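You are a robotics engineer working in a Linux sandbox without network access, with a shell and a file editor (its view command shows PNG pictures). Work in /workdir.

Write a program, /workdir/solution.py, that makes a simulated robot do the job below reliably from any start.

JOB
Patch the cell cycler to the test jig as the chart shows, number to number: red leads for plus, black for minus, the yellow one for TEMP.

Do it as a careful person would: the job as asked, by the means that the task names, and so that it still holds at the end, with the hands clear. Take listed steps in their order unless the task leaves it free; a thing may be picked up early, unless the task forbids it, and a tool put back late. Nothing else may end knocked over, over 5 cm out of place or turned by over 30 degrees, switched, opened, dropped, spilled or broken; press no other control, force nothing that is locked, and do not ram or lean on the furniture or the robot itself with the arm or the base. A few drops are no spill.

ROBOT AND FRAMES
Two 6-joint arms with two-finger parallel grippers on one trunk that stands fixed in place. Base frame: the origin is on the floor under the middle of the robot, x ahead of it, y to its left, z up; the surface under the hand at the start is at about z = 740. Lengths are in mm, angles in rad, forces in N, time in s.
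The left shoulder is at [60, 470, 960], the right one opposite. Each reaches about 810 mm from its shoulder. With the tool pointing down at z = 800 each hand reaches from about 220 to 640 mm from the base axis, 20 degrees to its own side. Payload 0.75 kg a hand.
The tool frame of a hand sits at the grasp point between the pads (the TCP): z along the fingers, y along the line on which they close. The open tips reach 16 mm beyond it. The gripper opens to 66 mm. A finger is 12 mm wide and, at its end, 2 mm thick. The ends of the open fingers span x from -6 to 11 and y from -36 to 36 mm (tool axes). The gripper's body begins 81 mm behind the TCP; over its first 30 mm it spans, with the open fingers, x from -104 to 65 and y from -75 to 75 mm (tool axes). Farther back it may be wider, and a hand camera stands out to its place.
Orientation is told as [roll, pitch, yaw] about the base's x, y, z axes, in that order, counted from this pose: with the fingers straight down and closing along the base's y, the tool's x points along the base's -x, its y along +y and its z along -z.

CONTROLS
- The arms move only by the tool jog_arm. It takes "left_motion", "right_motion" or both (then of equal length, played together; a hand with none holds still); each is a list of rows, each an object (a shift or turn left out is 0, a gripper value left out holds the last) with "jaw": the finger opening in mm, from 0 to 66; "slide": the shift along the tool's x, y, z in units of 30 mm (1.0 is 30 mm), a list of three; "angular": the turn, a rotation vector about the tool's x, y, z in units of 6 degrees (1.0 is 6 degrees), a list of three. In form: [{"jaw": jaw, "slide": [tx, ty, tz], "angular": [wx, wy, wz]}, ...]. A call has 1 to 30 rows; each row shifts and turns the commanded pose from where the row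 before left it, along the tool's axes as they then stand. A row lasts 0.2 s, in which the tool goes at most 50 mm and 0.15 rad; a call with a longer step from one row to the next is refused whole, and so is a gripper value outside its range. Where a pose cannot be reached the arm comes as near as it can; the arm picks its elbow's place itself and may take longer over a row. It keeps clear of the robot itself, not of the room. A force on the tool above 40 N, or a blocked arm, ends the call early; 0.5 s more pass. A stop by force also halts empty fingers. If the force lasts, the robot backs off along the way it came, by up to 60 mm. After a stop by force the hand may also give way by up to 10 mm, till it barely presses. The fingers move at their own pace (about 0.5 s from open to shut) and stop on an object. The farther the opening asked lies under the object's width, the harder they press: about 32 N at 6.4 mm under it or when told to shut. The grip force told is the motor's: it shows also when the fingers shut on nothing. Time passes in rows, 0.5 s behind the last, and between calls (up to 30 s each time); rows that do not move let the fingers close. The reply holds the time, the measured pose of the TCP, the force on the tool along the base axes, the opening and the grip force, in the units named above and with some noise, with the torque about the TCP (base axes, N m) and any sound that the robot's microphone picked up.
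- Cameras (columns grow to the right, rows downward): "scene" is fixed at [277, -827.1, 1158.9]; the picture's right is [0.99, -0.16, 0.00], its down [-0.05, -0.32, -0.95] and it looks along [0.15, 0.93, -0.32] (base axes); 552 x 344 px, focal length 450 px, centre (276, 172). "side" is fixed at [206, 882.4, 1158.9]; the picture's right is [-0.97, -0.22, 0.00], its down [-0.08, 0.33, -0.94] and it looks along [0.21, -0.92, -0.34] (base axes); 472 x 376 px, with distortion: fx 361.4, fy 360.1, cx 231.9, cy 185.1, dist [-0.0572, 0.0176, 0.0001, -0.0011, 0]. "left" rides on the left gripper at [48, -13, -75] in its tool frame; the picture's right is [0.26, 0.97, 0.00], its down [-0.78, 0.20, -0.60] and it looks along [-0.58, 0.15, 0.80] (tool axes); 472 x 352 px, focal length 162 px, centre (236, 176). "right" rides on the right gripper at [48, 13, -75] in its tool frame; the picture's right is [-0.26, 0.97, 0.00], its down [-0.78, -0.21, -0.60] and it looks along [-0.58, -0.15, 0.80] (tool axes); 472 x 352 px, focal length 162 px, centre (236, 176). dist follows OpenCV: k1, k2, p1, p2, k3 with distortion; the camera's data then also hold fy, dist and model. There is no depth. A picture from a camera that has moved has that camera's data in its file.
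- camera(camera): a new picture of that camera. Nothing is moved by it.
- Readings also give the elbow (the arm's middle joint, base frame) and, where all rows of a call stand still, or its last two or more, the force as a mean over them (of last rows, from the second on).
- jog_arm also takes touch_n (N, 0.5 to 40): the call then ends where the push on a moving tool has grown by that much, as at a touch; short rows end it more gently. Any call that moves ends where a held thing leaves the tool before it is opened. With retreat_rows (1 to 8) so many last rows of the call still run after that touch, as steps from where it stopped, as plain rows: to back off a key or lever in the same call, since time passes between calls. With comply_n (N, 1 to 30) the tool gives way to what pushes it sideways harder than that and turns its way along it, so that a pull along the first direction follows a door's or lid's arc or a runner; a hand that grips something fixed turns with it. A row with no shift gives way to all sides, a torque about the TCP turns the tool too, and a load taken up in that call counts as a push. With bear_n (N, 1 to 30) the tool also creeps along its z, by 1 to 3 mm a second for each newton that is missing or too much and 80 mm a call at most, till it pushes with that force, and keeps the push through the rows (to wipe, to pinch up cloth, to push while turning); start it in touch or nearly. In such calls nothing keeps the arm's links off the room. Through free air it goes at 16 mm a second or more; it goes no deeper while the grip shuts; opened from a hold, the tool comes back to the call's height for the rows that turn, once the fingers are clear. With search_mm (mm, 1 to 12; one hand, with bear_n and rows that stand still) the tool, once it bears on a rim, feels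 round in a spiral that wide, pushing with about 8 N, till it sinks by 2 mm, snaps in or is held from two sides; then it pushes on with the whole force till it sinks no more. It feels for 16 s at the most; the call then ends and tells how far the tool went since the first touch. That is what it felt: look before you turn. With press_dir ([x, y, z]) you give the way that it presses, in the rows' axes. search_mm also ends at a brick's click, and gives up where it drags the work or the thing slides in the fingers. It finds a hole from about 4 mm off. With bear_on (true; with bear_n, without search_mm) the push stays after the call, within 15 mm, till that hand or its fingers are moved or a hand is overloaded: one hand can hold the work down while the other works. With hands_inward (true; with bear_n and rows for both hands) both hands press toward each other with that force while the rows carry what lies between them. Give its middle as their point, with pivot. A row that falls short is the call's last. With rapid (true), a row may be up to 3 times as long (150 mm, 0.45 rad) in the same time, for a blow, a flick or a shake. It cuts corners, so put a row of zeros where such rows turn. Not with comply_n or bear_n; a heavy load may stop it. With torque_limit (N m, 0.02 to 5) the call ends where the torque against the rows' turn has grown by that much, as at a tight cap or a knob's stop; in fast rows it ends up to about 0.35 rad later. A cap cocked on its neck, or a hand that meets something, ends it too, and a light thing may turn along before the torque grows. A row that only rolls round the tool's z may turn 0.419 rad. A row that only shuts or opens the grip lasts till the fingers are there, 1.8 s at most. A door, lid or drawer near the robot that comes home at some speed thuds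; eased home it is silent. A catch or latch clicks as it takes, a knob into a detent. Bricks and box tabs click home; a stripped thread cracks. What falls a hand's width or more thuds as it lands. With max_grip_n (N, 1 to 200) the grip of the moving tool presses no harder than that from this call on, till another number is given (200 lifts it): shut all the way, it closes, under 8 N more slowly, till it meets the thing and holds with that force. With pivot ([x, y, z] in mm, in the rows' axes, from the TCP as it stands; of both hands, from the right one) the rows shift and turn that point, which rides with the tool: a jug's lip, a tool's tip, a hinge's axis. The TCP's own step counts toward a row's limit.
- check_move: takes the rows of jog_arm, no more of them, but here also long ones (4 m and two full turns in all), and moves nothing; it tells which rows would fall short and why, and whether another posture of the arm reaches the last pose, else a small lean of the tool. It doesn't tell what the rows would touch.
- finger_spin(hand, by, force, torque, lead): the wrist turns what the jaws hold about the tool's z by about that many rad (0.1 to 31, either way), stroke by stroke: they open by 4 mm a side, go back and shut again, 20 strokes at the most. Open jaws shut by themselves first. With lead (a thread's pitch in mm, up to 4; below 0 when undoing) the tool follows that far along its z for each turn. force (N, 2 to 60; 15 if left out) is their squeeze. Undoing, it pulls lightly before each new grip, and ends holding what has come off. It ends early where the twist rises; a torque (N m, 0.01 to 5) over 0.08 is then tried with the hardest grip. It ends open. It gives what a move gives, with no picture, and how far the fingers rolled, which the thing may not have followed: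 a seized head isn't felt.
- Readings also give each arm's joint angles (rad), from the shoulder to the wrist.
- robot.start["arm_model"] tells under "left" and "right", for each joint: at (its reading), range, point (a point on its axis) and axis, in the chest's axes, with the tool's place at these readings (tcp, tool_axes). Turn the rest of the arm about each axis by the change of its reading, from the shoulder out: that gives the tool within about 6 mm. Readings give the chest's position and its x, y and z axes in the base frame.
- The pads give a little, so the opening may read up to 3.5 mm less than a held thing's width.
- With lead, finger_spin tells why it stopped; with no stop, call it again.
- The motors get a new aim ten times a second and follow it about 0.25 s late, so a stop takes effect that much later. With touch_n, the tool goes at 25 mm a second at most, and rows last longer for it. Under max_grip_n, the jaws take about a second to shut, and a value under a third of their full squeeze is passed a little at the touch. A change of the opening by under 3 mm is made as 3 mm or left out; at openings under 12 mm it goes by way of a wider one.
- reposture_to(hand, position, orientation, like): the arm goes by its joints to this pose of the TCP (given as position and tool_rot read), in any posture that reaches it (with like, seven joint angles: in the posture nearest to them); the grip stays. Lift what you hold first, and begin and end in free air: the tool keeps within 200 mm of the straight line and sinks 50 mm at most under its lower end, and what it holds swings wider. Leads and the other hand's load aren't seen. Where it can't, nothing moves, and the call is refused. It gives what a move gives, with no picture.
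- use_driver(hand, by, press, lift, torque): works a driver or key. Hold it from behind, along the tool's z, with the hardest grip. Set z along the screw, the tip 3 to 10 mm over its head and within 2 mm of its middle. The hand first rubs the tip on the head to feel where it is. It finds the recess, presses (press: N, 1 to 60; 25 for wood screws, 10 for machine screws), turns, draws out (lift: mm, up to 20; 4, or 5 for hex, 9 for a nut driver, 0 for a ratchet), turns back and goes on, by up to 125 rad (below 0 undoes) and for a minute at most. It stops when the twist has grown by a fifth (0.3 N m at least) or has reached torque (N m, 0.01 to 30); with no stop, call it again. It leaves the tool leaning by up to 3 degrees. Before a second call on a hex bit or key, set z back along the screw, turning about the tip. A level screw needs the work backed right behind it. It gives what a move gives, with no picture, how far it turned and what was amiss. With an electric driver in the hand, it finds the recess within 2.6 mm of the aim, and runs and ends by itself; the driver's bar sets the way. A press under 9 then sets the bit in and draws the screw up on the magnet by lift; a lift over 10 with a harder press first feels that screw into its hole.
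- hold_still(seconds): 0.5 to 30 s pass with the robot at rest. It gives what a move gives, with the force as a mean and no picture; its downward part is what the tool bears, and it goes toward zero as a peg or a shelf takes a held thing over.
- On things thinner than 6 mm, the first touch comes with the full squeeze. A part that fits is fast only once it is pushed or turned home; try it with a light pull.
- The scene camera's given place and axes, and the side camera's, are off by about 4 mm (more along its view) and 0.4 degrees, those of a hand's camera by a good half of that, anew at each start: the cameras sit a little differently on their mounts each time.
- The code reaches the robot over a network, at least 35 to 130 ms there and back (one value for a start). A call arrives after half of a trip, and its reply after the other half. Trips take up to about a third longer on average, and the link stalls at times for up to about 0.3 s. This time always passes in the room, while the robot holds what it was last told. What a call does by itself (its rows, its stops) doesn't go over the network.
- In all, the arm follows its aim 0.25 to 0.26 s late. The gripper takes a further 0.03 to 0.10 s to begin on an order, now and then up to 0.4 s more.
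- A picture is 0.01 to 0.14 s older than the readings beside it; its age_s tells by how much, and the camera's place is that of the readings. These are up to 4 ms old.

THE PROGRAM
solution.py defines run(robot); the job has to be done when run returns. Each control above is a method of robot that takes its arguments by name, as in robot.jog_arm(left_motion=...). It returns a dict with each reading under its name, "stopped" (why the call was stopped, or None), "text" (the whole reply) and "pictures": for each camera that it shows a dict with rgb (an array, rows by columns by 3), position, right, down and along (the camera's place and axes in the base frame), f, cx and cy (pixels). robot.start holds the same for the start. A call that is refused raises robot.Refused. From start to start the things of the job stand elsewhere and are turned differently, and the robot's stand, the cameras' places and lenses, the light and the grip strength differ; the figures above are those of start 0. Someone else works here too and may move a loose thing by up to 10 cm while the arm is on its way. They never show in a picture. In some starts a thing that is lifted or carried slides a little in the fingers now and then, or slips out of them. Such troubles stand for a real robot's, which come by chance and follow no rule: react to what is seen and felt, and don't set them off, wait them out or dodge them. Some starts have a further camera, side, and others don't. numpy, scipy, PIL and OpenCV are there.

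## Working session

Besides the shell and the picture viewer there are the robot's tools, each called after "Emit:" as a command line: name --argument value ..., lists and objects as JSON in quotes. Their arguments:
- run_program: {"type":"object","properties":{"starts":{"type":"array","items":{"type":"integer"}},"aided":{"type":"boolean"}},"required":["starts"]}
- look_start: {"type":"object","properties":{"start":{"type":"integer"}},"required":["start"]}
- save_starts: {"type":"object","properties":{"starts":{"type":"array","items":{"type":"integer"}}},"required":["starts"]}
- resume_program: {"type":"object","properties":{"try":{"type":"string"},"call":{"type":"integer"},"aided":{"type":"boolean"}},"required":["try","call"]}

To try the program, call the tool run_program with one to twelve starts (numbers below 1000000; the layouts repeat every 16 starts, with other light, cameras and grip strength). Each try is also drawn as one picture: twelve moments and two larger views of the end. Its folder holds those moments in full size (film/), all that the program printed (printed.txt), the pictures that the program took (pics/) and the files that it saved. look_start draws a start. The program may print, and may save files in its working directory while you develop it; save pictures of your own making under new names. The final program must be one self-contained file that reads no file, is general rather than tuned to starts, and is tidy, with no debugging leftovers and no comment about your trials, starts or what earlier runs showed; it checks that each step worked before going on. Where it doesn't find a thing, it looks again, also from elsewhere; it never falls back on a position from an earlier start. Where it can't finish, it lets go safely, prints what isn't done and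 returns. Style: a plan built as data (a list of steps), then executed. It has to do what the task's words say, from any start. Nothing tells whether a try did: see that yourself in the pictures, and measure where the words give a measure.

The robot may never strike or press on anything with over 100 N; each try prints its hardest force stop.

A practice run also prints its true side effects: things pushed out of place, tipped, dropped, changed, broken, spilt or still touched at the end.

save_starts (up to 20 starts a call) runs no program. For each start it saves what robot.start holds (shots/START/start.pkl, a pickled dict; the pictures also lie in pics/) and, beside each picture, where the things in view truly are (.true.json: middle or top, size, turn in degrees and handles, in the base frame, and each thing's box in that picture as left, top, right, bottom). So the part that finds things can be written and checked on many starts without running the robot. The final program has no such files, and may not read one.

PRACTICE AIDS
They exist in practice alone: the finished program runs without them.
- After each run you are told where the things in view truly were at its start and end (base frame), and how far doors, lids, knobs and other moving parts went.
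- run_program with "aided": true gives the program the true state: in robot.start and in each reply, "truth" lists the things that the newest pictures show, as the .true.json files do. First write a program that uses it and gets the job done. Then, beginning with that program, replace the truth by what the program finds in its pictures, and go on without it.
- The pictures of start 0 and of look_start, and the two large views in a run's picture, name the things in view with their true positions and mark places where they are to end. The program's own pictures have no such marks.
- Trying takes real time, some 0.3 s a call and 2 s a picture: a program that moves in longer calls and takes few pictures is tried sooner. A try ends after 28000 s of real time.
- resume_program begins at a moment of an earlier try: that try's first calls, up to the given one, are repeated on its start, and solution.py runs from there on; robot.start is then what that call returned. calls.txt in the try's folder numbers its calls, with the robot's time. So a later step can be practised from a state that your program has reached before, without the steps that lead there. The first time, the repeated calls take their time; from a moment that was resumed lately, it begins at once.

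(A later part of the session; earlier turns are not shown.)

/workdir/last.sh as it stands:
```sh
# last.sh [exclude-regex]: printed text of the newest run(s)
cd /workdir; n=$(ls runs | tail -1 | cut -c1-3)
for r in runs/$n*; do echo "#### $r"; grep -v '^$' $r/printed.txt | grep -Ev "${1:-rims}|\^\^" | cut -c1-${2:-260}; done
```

```bash
cd /workdir; sh last.sh check 260
```

```text
#### runs/025_start7
left [1.7, 0] 3 [0.012, 0.022] [1.5 0.6] (552 277 836 t2) stab [ 1.6  0.4 -4.3] wag [ 2.3 -0.  -6. ] (552 276 827 t2) centred [ 2.2  0.4 -9. ] (552 277 824 t1) 
right [0, 0] 3 [0.012, 0.022] [0.3 0. ] (591 4 811 t1) stab [-0.2 -0.6 -1.6] wag [-0.3 -1.  -1.7] wag [-0.2 -1.2 -1.8] (590 2 808 t2) 
left [1.7, 1.5] 3 [0.012, 0.022] [2.  1.4] (552 278 836 t3) stab [ 2.8  1.3 -1.1] wag [ 3.5  0.3 -4.5] wag [ 3.4  0.4 -5. ] (553 277 828 t3) centred [ 3.2  0.6 -7.9] (553 277 825 t2) 
right [0, 1.5] 3 [0.012, 0.022] [0.3 1.8] (590 6 813 t2) stab [ 0.6  1.  -1.3] wag [ 0.1  0.7 -1.4] wag [ 0.3  0.8 -1.7] (590 5 808 t2) 
left [0.19999999999999996, 0] 3 [0.012, 0.022] [ 0.2 -0. ] (550 276 836 t5) stab [ 0.   0.4 -0.4] wag [ 1.3  0.5 -0.7] wag [ 1.8  0.6 -1. ] (550 276 832 t9) 
right [-1.5, 0] 3 [0.012, 0.022] [-1.7  0.2] (589 4 812 t2) stab [-1.5 -0.7 -1.6] wag [-1.4 -0.6 -1.8] wag [-1.4 -0.6 -1.8] (589 4 808 t2) 
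left [3.2, 0] 3 [0.012, 0.022] [ 2.8 -0.4] (552 275 836 t9) stab [ 3.4  1.3 -0.7] wag [ 5.3  1.6 -1.3] wag [ 5.6  2.1 -1.8] (554 277 832 t15) 
right [1.5, 0] 3 [0.012, 0.022] [ 1.4 -0.4] (592 5 810 t2) stab [ 1.3 -0.9 -1. ] wag [ 1.4 -1.2 -1.2] wag [ 1.3 -1.4 -1.3] (591 4 808 t3) 
left [1.7, -1.5] 3 [0.012, 0.022] [ 1.6 -1.9] (551 273 837 t16) stab [ 1.6 -1.1 -1.1] wag [ 2.  -0.9 -1.6] wag [ 2.5 -0.5 -2. ] (551 274 831 t20) 
right [0, -1.5] 3 [0.012, 0.022] [-0.4 -1.8] (591 3 812 t3) stab [ 0.2 -1.6 -1.1] wag [ 0.3 -1.7 -1.2] wag [ 0.9 -1.3 -1.2] (591 4 808 t4) 
left [-0.8, 0] 3 [0.012, 0.022] [-0.8  0.2] (548 275 836 t19) stab [-1.5  0.7 -2.4] wag [-0.1  0.8 -3.5] wag [ 0.1  1.4 -3.9] (548 276 830 t26) 
right [-2.5, 0] 3 [0.012, 0.022] [-2.6 -0.7] (588 3 811 t4) stab [-2.9 -1.1 -1.9] wag [-2.  -1.6 -1.8] wag [-1.5 -1.6 -1.9] (589 2 808 t6) 
left [4.2, 0] 3 [0.012, 0.022] [ 4.1 -0.3] (553 274 837 t26) stab [ 3.5  0.6 -3.6] wag [ 4.1  1.1 -4.8] wag [ 4.3  1.2 -5.5] (552 276 829 t33) centred [ 5.5  1.5 -6. ] (553 276 829 t34) 
right [2.5, 0] 3 [0.012, 0.022] [2.4 0.4] (592 7 812 t6) stab [ 2.8 -0.2 -1.6] wag [ 2.5 -0.7 -1.6] wag [ 2.8 -1.2 -1.6] (592 5 808 t8) 
left [1.7, 0] 3 [0.012, 0.022] [ 2.1 -0. ] (550 274 836 t35) stab [ 0.5  0.8 -6.1] wag [ 0.6  1.4 -7.4] (548 275 828 t38) centred [ 3.7  2.  -9.4] (551 276 826 t45) 
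right [0, 0] 3 [0.012, 0.022] [0.3 0.3] (590 6 812 t8) stab [-0.1 -0.2 -1.6] wag [-0.9 -0.8 -1.7] wag [-0.5 -0.6 -1.8] (589 5 807 t8) 
real s 766
```

```bash
cd /workdir && ls && wc -l src/*.py && cat src/10_geom.py src/40_arms.py
```

```text
dbg.py
dev.py
e1.py
e2.py
ed.py
jl.py
kin.py
last.sh
lib.py
mk.sh
mont.py
old
ortho.py
pics
plot.py
r1.py
runs
seeks.py
shots
show.py
solution.py
src
start0
sum.sh
t1.py
t2.py
t3.py
t4.py
t5.py
t6.py
t7.py
t8.py
t9.py
v
  126 src/10_geom.py
  228 src/20_world.py
  176 src/30_plugs.py
  204 src/40_arms.py
  275 src/50_job.py
 1009 total
from contextlib import suppress

import numpy as np
import cv2
from scipy.spatial.transform import Rotation

# ---------------------------------------------------------------- geometry

HANDS = ('left', 'right')
X, Y, Z = np.eye(3)
TOOL_DOWN = np.diag([-1., 1., -1.])
TOOL_IN_WRIST = np.array([[0., 0, 1], [0, 1, 0], [-1, 0, 0]])
UPPER_ARM = np.array([60., 0, 300])
FOREARM, HAND_LENGTH = 300., 199.7
SIDE = {'left': -1, 'right': 1}
deg = np.radians


def turn(vector):
    return cv2.Rodrigues(np.asarray(vector, float))[0]


def turn_vector(R):
    return Rotation.from_matrix(R).as_rotvec()


def unit(v):
    return v / (np.linalg.norm(v, axis=-1, keepdims=True) + 1e-12)


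def norm(v):
    return np.linalg.norm(v, axis=-1)


def wrap(angle):
    return (angle + np.pi) % (2 * np.pi) - np.pi


def heading(yaw):
    return np.array([np.cos(yaw), np.sin(yaw), 0.])


class Chain:
    """Kinematics of one arm, with six joint angles from the shoulder out."""

    def __init__(self, hand, start):
        model = start['arm_model'][hand]
        self.sign = SIDE[hand]
        self.shoulder = np.round(start['chest position']) + model['point'][1]
        self.low, self.high = np.delete(model['range'], 2, axis=0).T

    def pose(self, q):
        R = turn(self.sign * q[0] * Z) @ turn(q[1] * Y)
        p = self.shoulder + R @ UPPER_ARM
        R = R @ turn((q[2] - np.pi / 2) * Y)
        p = p + FOREARM * R[:, 0]
        R = R @ turn(self.sign * q[3] * X) @ turn(q[4] * Y) @ turn(self.sign * q[5] * X)
        return p + HAND_LENGTH * R[:, 0], R @ TOOL_IN_WRIST

    def joints(self, p, R, near=None):
        """Angles for a pose, the wrist bent as in `near`; out of reach the elbow is straight."""
        w = p - HAND_LENGTH * R[:, 2] - self.shoulder
        upper, crank = norm(UPPER_ARM), np.arctan2(UPPER_ARM[0], UPPER_ARM[2])
        bend = np.arccos(np.clip((w @ w - upper ** 2 - FOREARM ** 2) / (2 * upper * FOREARM), -1, 1))
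        swing = np.arctan2(w[1], w[0])
        lean = (np.arctan2(norm(w[:2]), w[2])
                - np.arctan2(FOREARM * np.sin(bend), upper + FOREARM * np.cos(bend)))
        M = (turn(swing * Z) @ turn((lean + bend - np.pi / 2) * Y)).T @ R @ TOOL_IN_WRIST.T
        q = np.array([self.sign * swing, lean - crank, bend + crank,
                      self.sign * np.arctan2(M[1, 0], -M[2, 0]), np.arccos(np.clip(M[0, 0], -1, 1)),
                      self.sign * np.arctan2(M[0, 1], M[0, 2])])
        other = np.r_[q[:3], wrap(q[3] + np.pi), -q[4], wrap(q[5] + np.pi)]
        return other if near is not None and norm(other - near) < norm(q - near) else q

    def jacobian(self, q, point=np.zeros(3)):
        """Shift of a tool-frame point (rows 0-2) and turn of the tool (rows 3-5) per joint."""
        p, R = self.pose(q)
        moved = [self.pose(q + step) for step in 1e-5 * np.eye(6)]
        return np.array([np.r_[a + B @ point - p - R @ point, turn_vector(B @ R.T)] for a, B in moved]).T / 1e-5


class View:
    """A picture and the pose of the camera that took it; pixel centres are whole numbers."""

    def __init__(self, picture, pose=None):
        self.picture = picture
        self.rgb = np.asarray(picture['rgb'], np.float32)
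        self.focal = np.array([picture['f'], picture.get('fy', picture['f'])])
        self.centre = np.array([picture['cx'], picture['cy']]) - .5
        self.dist = picture.get('dist')
        self.p, self.R = pose or (np.array(picture['position'], float),
                                  np.array([picture[k] for k in ('right', 'down', 'along')], float).T)

    def depth(self, points):
        return (points - self.p) @ self.R[:, 2]

    def pixel(self, points):
        c = (points - self.p) @ self.R
        xy = c[..., :2] / np.maximum(c[..., 2:], 1.)
        if self.dist is not None:
            k1, k2, p1, p2, k3 = self.dist
            x, y = xy[..., 0], xy[..., 1]
            r = x * x + y * y
            gain = 1 + k1 * r + k2 * r ** 2 + k3 * r ** 3
            xy = np.stack([x * gain + 2 * p1 * x * y + p2 * (r + 2 * x * x),
                           y * gain + p1 * (r + 2 * y * y) + 2 * p2 * x * y], -1)
        return xy * self.focal + self.centre

    def ray(self, uv):
        xy = (np.asarray(uv, float) - self.centre) / self.focal
        return unit(np.concatenate([xy, np.ones_like(xy[..., :1])], -1) @ self.R.T)

    def on_level(self, uv, z):
        ray = self.ray(uv)
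        return self.p + ray * (z - self.p[2]) / ray[..., 2:]


def sample(image, uv):
    """Bilinear values of an image at pixels of any shape; NaN outside."""
    count = uv[..., 0].size
    grid = np.zeros((count // 512 + 1, 512, 2), np.float32)
    grid.reshape(-1, 2)[:count] = np.clip(uv, -9, 9999).reshape(-1, 2)
    values = cv2.remap(image, grid, None, cv2.INTER_LINEAR, borderValue=(np.nan,) * 4)
    return values.reshape(-1, *image.shape[2:])[:count].reshape(uv.shape[:-1] + image.shape[2:])


# ---------------------------------------------------------------- moving the arms

TILT = deg(33)                                               # of a held plug against the tool's x
STIFFNESS = 1000. * np.array([350, 200, 600, 100, 150, 40])  # N mm per rad, for each joint
STILL = np.array([.4, .4, .6, 4, 2, 4]) / 1000               # joint steps too small to be worth taking


class Mishap(Exception):
    """Something did not work; the step goes on from whatever the hands then hold."""


def picking(yaw, tilt=TILT):
    """Tool axes to take a lying plug; the camera is on the pin's side and looks down."""
    return turn(yaw * Z) @ turn(-tilt * Y) @ turn(np.pi * Z) @ TOOL_DOWN


def plugging(yaw):
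    """Tool axes to hold a plug pin down; the camera is underneath and looks ahead."""
    return turn(yaw * Z) @ turn((TILT - np.pi / 2) * Y) @ TOOL_DOWN


class Arm:
    """One arm: its readings, the joint angles it aims at, and the plug it holds (tool frame)."""

    def __init__(self, robot, world, hand):
        self.robot, self.world, self.hand = robot, world, hand
        self.chain, self.inward = world.chain[hand], SIDE[hand]
        self.other = self.plug = self.q = None
        self.firm = self.snapped = False
        self.read(robot.start)
        self.aim = self.q

    def read(self, reply):
        p, angles, joints, self.force, self.torque, self.opening = (
            np.array(reply[f'{self.hand}_{key}'])
            for key in ('position', 'tool_rot', 'joint angles', 'force', 'wrist_torque', 'grip_width'))
        q = self.chain.joints(p, Rotation.from_euler('xyz', angles).as_matrix() @ TOOL_DOWN, np.delete(joints, 2))
        if self.q is not None:
            self.world.loosen(self.hand, abs(q - self.q).max())
        self.q = q
        self.snapped |= 'snap' in reply['text']

    @property
    def pose(self):
        return self.world.tool(self.hand, self.q)

    @property
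    def tip(self):
        p, R = self.pose
        return p + R @ self.plug.at(PIN_TIP)

    def look(self, find=False):
        reply = self.robot.camera(camera=self.hand)
        self.snapped |= 'snap' in reply['text']
        picture = reply['pictures'][self.hand]
        view = HandView(picture, self.world.camera(self.hand, self.q),
                        self.world.camera_in_tool(self.hand), self.opening)
        view.boxes = self.world.find_boxes(self.hand, self.q, view) if find else []
        view.rims = self.world.track(self.hand, self.q, view)
        return view

    def reaches(self, p, R):
        q = self.world.joints(self.hand, p, R)
        return q[2] > .45 and (q > self.chain.low + .05).all() and (q < self.chain.high - .05).all()

    def lag(self, q):
        """Reading minus aim of each joint, after it rose (row 0) or fell (row 1)."""
        reach = norm((self.chain.pose(q)[0] - self.chain.shoulder)[:2])
        sag = [np.interp(reach, (350, 550, 680), values) for values in ((-1, 2.5, 8), (28, 41, 58))]
        return np.array([[-3, sag[0], -3, -5, -8, -6], [4, sag[1], 15, 7, 6, 7]]) / 1000

    def aims(self, path):
        """Aims that lead the joints along a path in spite of their friction."""
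        q, lag, aims = self.q, self.q - self.aim, []
        for goal in path:
            moves = abs(goal - q) > STILL
            q, lag = np.where(moves, goal, q), np.where(moves, np.where(goal > q, *self.lag(goal)), lag)
            aims.append(q - lag)
        return aims

    def line(self, p, R, count):
        p0, R0 = self.pose
        spin, path = turn_vector(R0.T @ R), [self.q]
        for u in eased(count):
            path.append(self.world.joints(self.hand, p0 + u * (p - p0), R0 @ turn(u * spin), path[-1]))
        return path[1:]

    def rows(self, aims):
        (p, R), rows = self.chain.pose(self.aim), []
        for to, axes in map(self.chain.pose, aims):
            spin = turn_vector(R.T @ axes)
            count = 1 + int(max(norm(to - p) / 48, norm(spin) / .145))
            rows += [{'slide': ((R @ turn(spin * k / count)).T @ (to - p) / count / 30).tolist(),
                      'angular': (spin / count / deg(6)).tolist()} for k in range(count)]
            p, R = to, axes
        return rows

    def note(self, reply, seeking=False):
        """Take in a reply; a lost plug or a stop that was not asked for is a mishap."""
        both = self, self.other
        for arm in both:
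            arm.read(reply)
        if seeking or reply['stopped'] or 'out of reach' in reply['text']:
            for arm in both:
                arm.relax()
        lost = [arm for arm in both if arm.plug and arm.opening < 1]
        for arm in lost:
            arm.plug = None
        if lost:
            raise Mishap('a plug slipped from the fingers')
        if reply['stopped'] and not seeking:
            raise Mishap(reply['stopped'])
        return reply

    def relax(self):
        """Set a known aim at which the arm rests where it is, after the robot has changed it."""
        self.aim = self.q
        with suppress(self.robot.Refused):
            self.read(self.reposture(self.q - self.lag(self.q).mean(0)))

    def reposture(self, aim):
        p, R = self.chain.pose(aim)
        reply = self.robot.reposture_to(
            hand=self.hand, position=p.tolist(), like=np.insert(aim, 2, 0).tolist(),
            orientation=Rotation.from_matrix(R @ TOOL_DOWN).as_euler('xyz').tolist())
        self.aim = aim
        return reply

    def travel(self, p, R):
        """Go by the joints, through free air."""
        q = self.world.joints(self.hand, np.asarray(p, float), R)
        if min(q[4], self.q[4]) < .25:
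            with suppress(self.robot.Refused):
                return self.note(self.reposture(self.aims([q])[0]))
        steps = eased(3 + int(8 * abs(q - self.q).max() + norm(p - self.pose[0]) / 50))
        return jog({self: self.aims([self.q + u * (q - self.q) for u in steps])})

    def move(self, p, R=None, **options):
        return move({self: (np.asarray(p, float), self.pose[1] if R is None else R)}, **options)

    def jaw(self, opening):
        if opening:
            self.plug = None
        jog({self: [self.aim]}, opening)

    def bear(self, p, R, force):
        """Go to a pose close by while bearing down with this force."""
        goal = self.world.joints(self.hand, p, R, self.q)
        rising = ramp(goal - self.q, -2 * STILL, 2 * STILL)
        rising[1] = 1
        rose, fell = self.lag(goal)
        aim = goal - fell - rising * (rose - fell) - force * self.chain.jacobian(goal, 10 * Z)[2] / STIFFNESS
        return jog({self: [self.aim + u * (aim - self.aim) for u in (.5, .85, 1)]})

    def press(self, force):
        """Set the motors' torques so that the fingertips bear straight down with this force."""
        torques = self.chain.jacobian(self.q).T @ np.r_[self.force - force * Z, 1000 * self.torque]
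        return jog({self: [self.aim + u * torques / STIFFNESS for u in (.6, 1)]})

    def trim(self, shift):
        """Shift the held pin a little, while the shoulder, whose friction is large, stays stuck."""
        ease = np.array([1, 0, 1, 2, 2, 2])
        J = self.chain.jacobian(self.q, self.plug.at(PIN_TIP)) * np.c_[[1, 1, 1, 60, 60, 60]] * ease
        aim = self.aim + ease * np.linalg.solve(J.T @ J + 900 * np.eye(6), J[:3].T @ shift)
        aim[1] = self.q[1] - self.lag(self.q)[:, 1].mean()
        return jog({self: [aim]})

    def stab(self, force):
        """Drop the hand by the shoulder alone, then brace the other joints for the force."""
        aim, levers = self.aim.copy(), -self.chain.jacobian(self.q)[2]
        aim[1] = self.q[1] - self.lag(self.q)[0, 1] + 7 / levers[1]
        return jog({self: [aim, aim, aim + force * levers / STIFFNESS]})

    def wag(self, angles):
        """Swing the hand from side to side about its wrist."""
        swing = np.r_[0, 0, 0, np.linalg.solve(self.chain.jacobian(self.aim)[3:, 3:], Z)]
        return jog({self: [self.aim + side * angle * swing for angle in angles for side in (1, 1, -1, -1)] + [self.aim]})


def eased(count):
    u = np.arange(1, count + 1) / count
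    return u * u * (3 - 2 * u)


def jog(aims, jaw=None):
    """Play each given arm's aims, all at the same time."""
    rows = {arm.hand + '_motion': arm.rows(path) for arm, path in aims.items()}
    count = max(map(len, rows.values()))
    grip = {} if jaw is None else {'jaw': jaw}
    rows = {key: [{**row, **grip} for row in some + [{}] * (count - len(some))] for key, some in rows.items()}
    for arm, path in aims.items():
        arm.aim = path[-1]
    for first in range(0, count, 30):
        reply = arm.note(arm.robot.jog_arm(**{key: some[first:first + 30] for key, some in rows.items()}))
    return reply


def move(goals, step=25, jaw=None):
    """Take each given arm along a straight line to its pose."""
    count = 3 + int(max(max(1.5 * norm(p - arm.pose[0]) / step, 11 * norm(turn_vector(arm.pose[1].T @ R)))
                        for arm, (p, R) in goals.items()))
    return jog({arm: arm.aims(arm.line(p, R, count)) for arm, (p, R) in goals.items()}, jaw)
```

```bash
cd /workdir && cat src/50_job.py
```

```text
# ---------------------------------------------------------------- the job

HELD_AXIS = np.array([np.cos(TILT), 0, np.sin(TILT)])
HELD_DEPTH = np.cross(HELD_AXIS, Y)
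HELD_CENTRE = 11 * HELD_AXIS + 8 * HELD_DEPTH
HANDOVER = np.array([350., 10., 935.])
LOOKOUTS = [('left', 335, 200), ('right', 335, -110), ('left', 260, 130), ('right', 260, -170)]
PUSHES = [(0, (16, 21)), (0, (21, 25)), (2.5, (18, 23)), (-2.5, (18, 23)), (1, (22, 27)), (-1.5, (22, 27)), (4.5, (18, 23)), (-4.5, (18, 23))]


class Job:
    def __init__(self, robot):
        self.robot, self.world = robot, World(robot.start)
        self.arms = {hand: Arm(robot, self.world, hand) for hand in HANDS}
        left, right = self.arms.values()
        left.other, right.other = right, left
        self.box = dict(zip((left, right), BOXES))
        self.seated = set()

    def park(self, arm):
        arm.travel([330, 40 - 290 * arm.inward, 930], plugging(0))

    def survey(self):
        for arm in self.arms.values():
            arm.note(arm.reposture(arm.q))
            arm.move([330, -300 * arm.inward, 1000])
        for arm, y in zip(self.arms.values(), (170, -100)):
            s = -arm.inward
            arm.travel([490, y - s * 50, 920], picking(-.2 * s))
            arm.look(True)
            arm.move([470, y + s * 40, 880], picking(.5 * s, TILT - .15))
            arm.look(True)
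            arm.move([480, y - s * 110, 880], picking(-.4 * s))
            arm.look(True)
            self.park(arm)

    def free(self, points):
        ok = (points[:, 0] > 190) & (points[:, 1] < 360)
        for box in BOXES:
            p, R = self.world.box(box)
            local = ((points - p) @ R)[:, :2]
            ok &= ~((local > BOX_OUTLINE[box][0]) & (local < BOX_OUTLINE[box][1])).all(1)
        return ok

    def take_lead(self, name):
        colour = COLOUR[name]
        if any(arm.plug for arm in self.arms.values()):
            return
        for hand, x, y in LOOKOUTS:
            arm = self.arms[hand]
            arm.travel([x, y, 880], picking(0))
            arm.jaw(66)
            view = arm.look()
            plugs = view.lying_plugs(colour, TABLE, self.free)
            near = [p for p in plugs if p.centre[1] * arm.inward < 70 and arm.reaches(p.centre, picking(p.yaw))]
            if near:
                print('  merit', [(round(p.centre[1]), round(self.merit(arm, view, p, plugs), 2)) for p in near])
                return self.pick(arm, max(near, key=lambda p: self.merit(arm, view, p, plugs)))
            self.park(arm)
        raise Mishap(f'no {colour} lead found')

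    def merit(self, arm, view, plug, plugs):
        """Taken by its inner plug, a lead later arches away from the sockets instead of sagging onto them."""
        beside = plug.centre - 33 * arm.inward * np.cross(Z, plug.axis)
        inner = any(norm(other.centre - beside) < 20 for other in plugs)
        return float(plug.score + .5 * inner - .001 * abs(plug.centre[1] - 40))

    def pick(self, arm, plug):
        for height, radius in ((55, 25), (15, 8)):
            arm.move(plug.at(-11) + (9.4 + height) * Z, picking(plug.yaw), jaw=23)
            found = arm.look().lying_plugs(plug.colour, TABLE, lambda p: norm(p - plug.centre) < radius)
            if not found:
                raise Mishap('the plug is not where it was seen')
            plug = min(found, key=lambda p: norm(p.centre - plug.centre))
        for height in (3, .5, -2, -4.5, -7):
            arm.move(plug.at(-11) + (9.4 + height) * Z, picking(plug.yaw))
            if arm.force[2] > 6:
                break
        print('  down', height, arm.pose[0], arm.force)
        floor = arm.pose[0][2]
        arm.press(-2)
        self.grip(arm, plug)
        print('  rose', arm.pose[0][2] - floor)
        arm.plug.centre += (8.5 - arm.plug.centre @ HELD_DEPTH) * HELD_DEPTH
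        p = arm.pose[0]
        arm.move(p + 120 * Z)
        arm.move([380, .5 * p[1] - 60 * arm.inward, 1150], picking(.5 * arm.inward, .8))

    def grip(self, arm, plug):
        held = plug.seen_from(*arm.pose)
        arm.jaw(0)
        if not 8.5 < arm.opening < 13:
            arm.jaw(25)
            raise Mishap('the fingers missed the plug')
        held.centre[1], held.axis = 0, unit(held.axis * [1, 0, 1])
        arm.plug, arm.firm = held, True

    def check_grip(self, arm):
        view = arm.look()
        view.p, view.R = self.world.camera_in_tool(arm.hand)
        arm.plug = view.refine(arm.plug, [4 * arm.plug.axis, 3 * Y], .03 * Y)
        if arm.opening < 8.5 or arm.plug.score < .4 or not 5.5 < arm.plug.centre @ HELD_AXIS < 18:
            arm.firm = False
            raise Mishap('a plug has shifted in the fingers')
        return view

    def aloft(self, arm):
        return HANDOVER + [-10, -35 * arm.inward, 330], plugging(.5 * arm.inward)

    def take_other_end(self, name):
        holder = next(arm for arm in self.arms.values() if arm.plug)
        taker = holder.other
        if taker.plug:
            return
        holder.travel(*self.aloft(holder))
        plug = self.find_hanging(taker, COLOUR[name])
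        R = self.facing(taker, plug)
        for back, reach in ((25, 8), (0, 6), (0, 4)):
            taker.move(plug.centre - R @ (HELD_CENTRE + back * HELD_DEPTH), R, jaw=44, step=15)
            plug = taker.look().follow(plug, reach)
            if plug.score < SEEN:
                raise Mishap('the hanging plug is not where it was seen')
        self.grip(taker, plug)

    def find_hanging(self, arm, colour):
        for yaw, height in ((.4, 35), (.15, 10), (.5, 60)):
            views, frame = [], turn(yaw * arm.inward * Z)
            for side in (-arm.inward, arm.inward):
                arm.move(HANDOVER + frame @ [-55, 70 * side, height], frame @ plugging(0), jaw=66)
                views.append(arm.look())
            plug = hanging_plug(views, colour, HANDOVER)
            if plug.score > SEEN:
                return plug
        raise Mishap('the hanging plug is not in sight')

    def facing(self, arm, plug):
        """Tool axes to take a hanging plug however it leans, with the wrist well bent."""
        lean = turn(unit(np.cross(-Z, plug.axis)) * np.arccos(-plug.axis[2]))

        def strain(R):
            q = self.world.joints(arm.hand, plug.centre, R)
            return norm(q - arm.q) + 8 * max(0, .5 - q[4]) + 9 * (not arm.reaches(plug.centre, R))

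        return min((lean @ plugging(yaw * arm.inward) for yaw in np.arange(-.4, 1, .1)), key=strain)

    def regrip(self, name):
        for arm in self.arms.values():
            if not arm.firm:
                self.abreast()
                move({arm.other: self.aloft(arm.other),
                      arm: (HANDOVER + [0, -10 * arm.inward, 45], plugging(.4 * arm.inward))})
                arm.jaw(66)
                self.take_other_end(name)

    def abreast(self):
        move({arm: (np.array([400, 40 - 130 * arm.inward, 900]), plugging(.3 * arm.inward))
              for arm in self.arms.values()})

    def over(self, arm, name, offset):
        socket = self.world.socket(self.box[arm], name)
        x, y, _ = socket - arm.chain.shoulder
        R = plugging(np.arctan2(y, x) - .4 * arm.inward)
        return socket + offset - R @ arm.plug.at(PIN_TIP), R

    def offset(self, arm, name):
        return arm.tip - self.world.socket(self.box[arm], name)

    def carry(self, name):
        left, right = self.arms.values()
        for a, b in (([-110, 0, 70], [-130, 0, 95]), ([-15, 0, 60], [-15, 0, 85]), ([-15, 0, 15], [-15, 0, 15])):
            move({left: self.over(left, name, a), right: self.over(right, name, b)})
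        for arm in left, right:
            self.check_grip(arm)
        move({arm: self.over(arm, name, 12 * Z) for arm in (left, right)}, step=12)

    def hover(self, arm, name, place):
        """Bring the pin to rest just over a place, from where the shoulder drops it straight there."""
        swing = arm.chain.jacobian(arm.q, arm.plug.at(PIN_TIP))[:3, 1]
        swing /= swing[2]
        arm.move(*self.over(arm, name, place + 4.5 * swing), step=8)
        for attempt in range(14):
            arm.trim(.7 * (place + 2.5 * swing - self.offset(arm, name)))
            if attempt == 0:
                self.check_grip(arm)
            at = self.offset(arm, name)
            landing = at - at[2] * swing
            if at[2] > .7 and norm(landing - place) < .5 + .03 * attempt:
                break
        return landing

    def enter(self, arm, name):
        """Stab until the pin drops into the hole; every miss makes the other places likelier."""
        self.check_grip(arm)
        ahead = unit(arm.pose[1] @ HELD_DEPTH * [1, 1, 0])
        far, wide = np.mgrid[-7:7.1:.2, -2.4:2.5:.2]
        places = far[..., None] * ahead + wide[..., None] * np.cross(Z, ahead)
        chance = (1 + (far / 4) ** 2 + (wide / .9) ** 2) ** -4
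        for _ in range(10):
            place = places.reshape(-1, 3)[cv2.GaussianBlur(chance, (0, 0), 3).argmax()]
            landing = self.hover(arm, name, place)
            arm.stab(4)
            self.world.jostle(self.box[arm])
            arm.look()
            F = np.array([ahead, np.cross(Z, ahead), Z])
            print('  stab', arm.hand, (F @ landing)[:2], F @ self.offset(arm, name), arm.force)
            if self.offset(arm, name)[2] < -3:
                return
            chance *= 1 - .9 * np.exp(-(norm(places - landing) / 1.3) ** 3)
        arm.firm = False
        raise Mishap(f'the pin did not find {name} of the {self.box[arm]}')

    def seat(self, arm, name):
        """Push the plug home, from a little farther or nearer each time in case it stands aslant."""
        box = self.box[arm]
        arm.firm = arm.snapped = False
        for shift, forces in PUSHES:
            at = self.offset(arm, name)
            if arm.snapped or not -17 < at[2] < -2 or norm(at[:2]) > 7:
                break
            p, R = self.over(arm, name, at[2] * Z)
            arm.bear(p + shift * R @ HELD_DEPTH, R, 9)
            for force in forces:
                if not arm.snapped:
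                    arm.press(force)
            self.world.jostle(box)
            arm.look()
            print('  push', arm.hand, shift, np.array([R @ HELD_DEPTH, R[:, 1], Z]) @ self.offset(arm, name), arm.force, arm.snapped)
        arm.press(2)
        if not arm.snapped:
            raise Mishap(f'the plug did not go home in {name} of the {box}')
        arm.firm = True
        self.seated.add((box, name))

    def plug_in(self, name):
        left, right = self.arms.values()
        for arm in left, right:
            self.enter(arm, name)
        for arm in right, left:
            self.seat(arm, name)

    def let_go(self, name):
        for arm in self.arms.values():
            arm.plug = None
        jog({arm: [arm.aim] for arm in self.arms.values()}, 26)
        move({arm: (arm.pose[0] - 50 * arm.pose[1][:, 2], arm.pose[1]) for arm in self.arms.values()})
        move({arm: (np.array([330, 40 - 290 * arm.inward, 930]), plugging(0)) for arm in self.arms.values()})

    def pull_out(self, arm, name):
        box = self.box[arm]
        for force in (12, 17, 21, 24, 27, 30) * 2:
            with suppress(Mishap):
                arm.press(-force)
            print('  pull', force, arm.tip - self.world.socket(box, name), arm.force)
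            if arm.tip[2] > BOX_TOP[box]:
                return self.seated.discard((box, name))
        raise Mishap('the plug does not come out')

    def recover(self, name):
        for arm in self.arms.values():
            if not arm.plug:
                arm.jaw(26)
                p, R = arm.pose
                arm.move(p - 70 * R[:, 2])
                self.park(arm)
        holders = [arm for arm in self.arms.values() if arm.plug]
        for arm in holders:
            at = arm.tip - self.world.socket(self.box[arm], name)
            if norm(at[:2]) < 10 and at[2] < -2:
                self.pull_out(arm, name)
        if holders:
            move({arm: (np.maximum(arm.pose[0], [0, -999, 920]), arm.pose[1]) for arm in holders})
        if len(holders) == 2:
            self.abreast()
```

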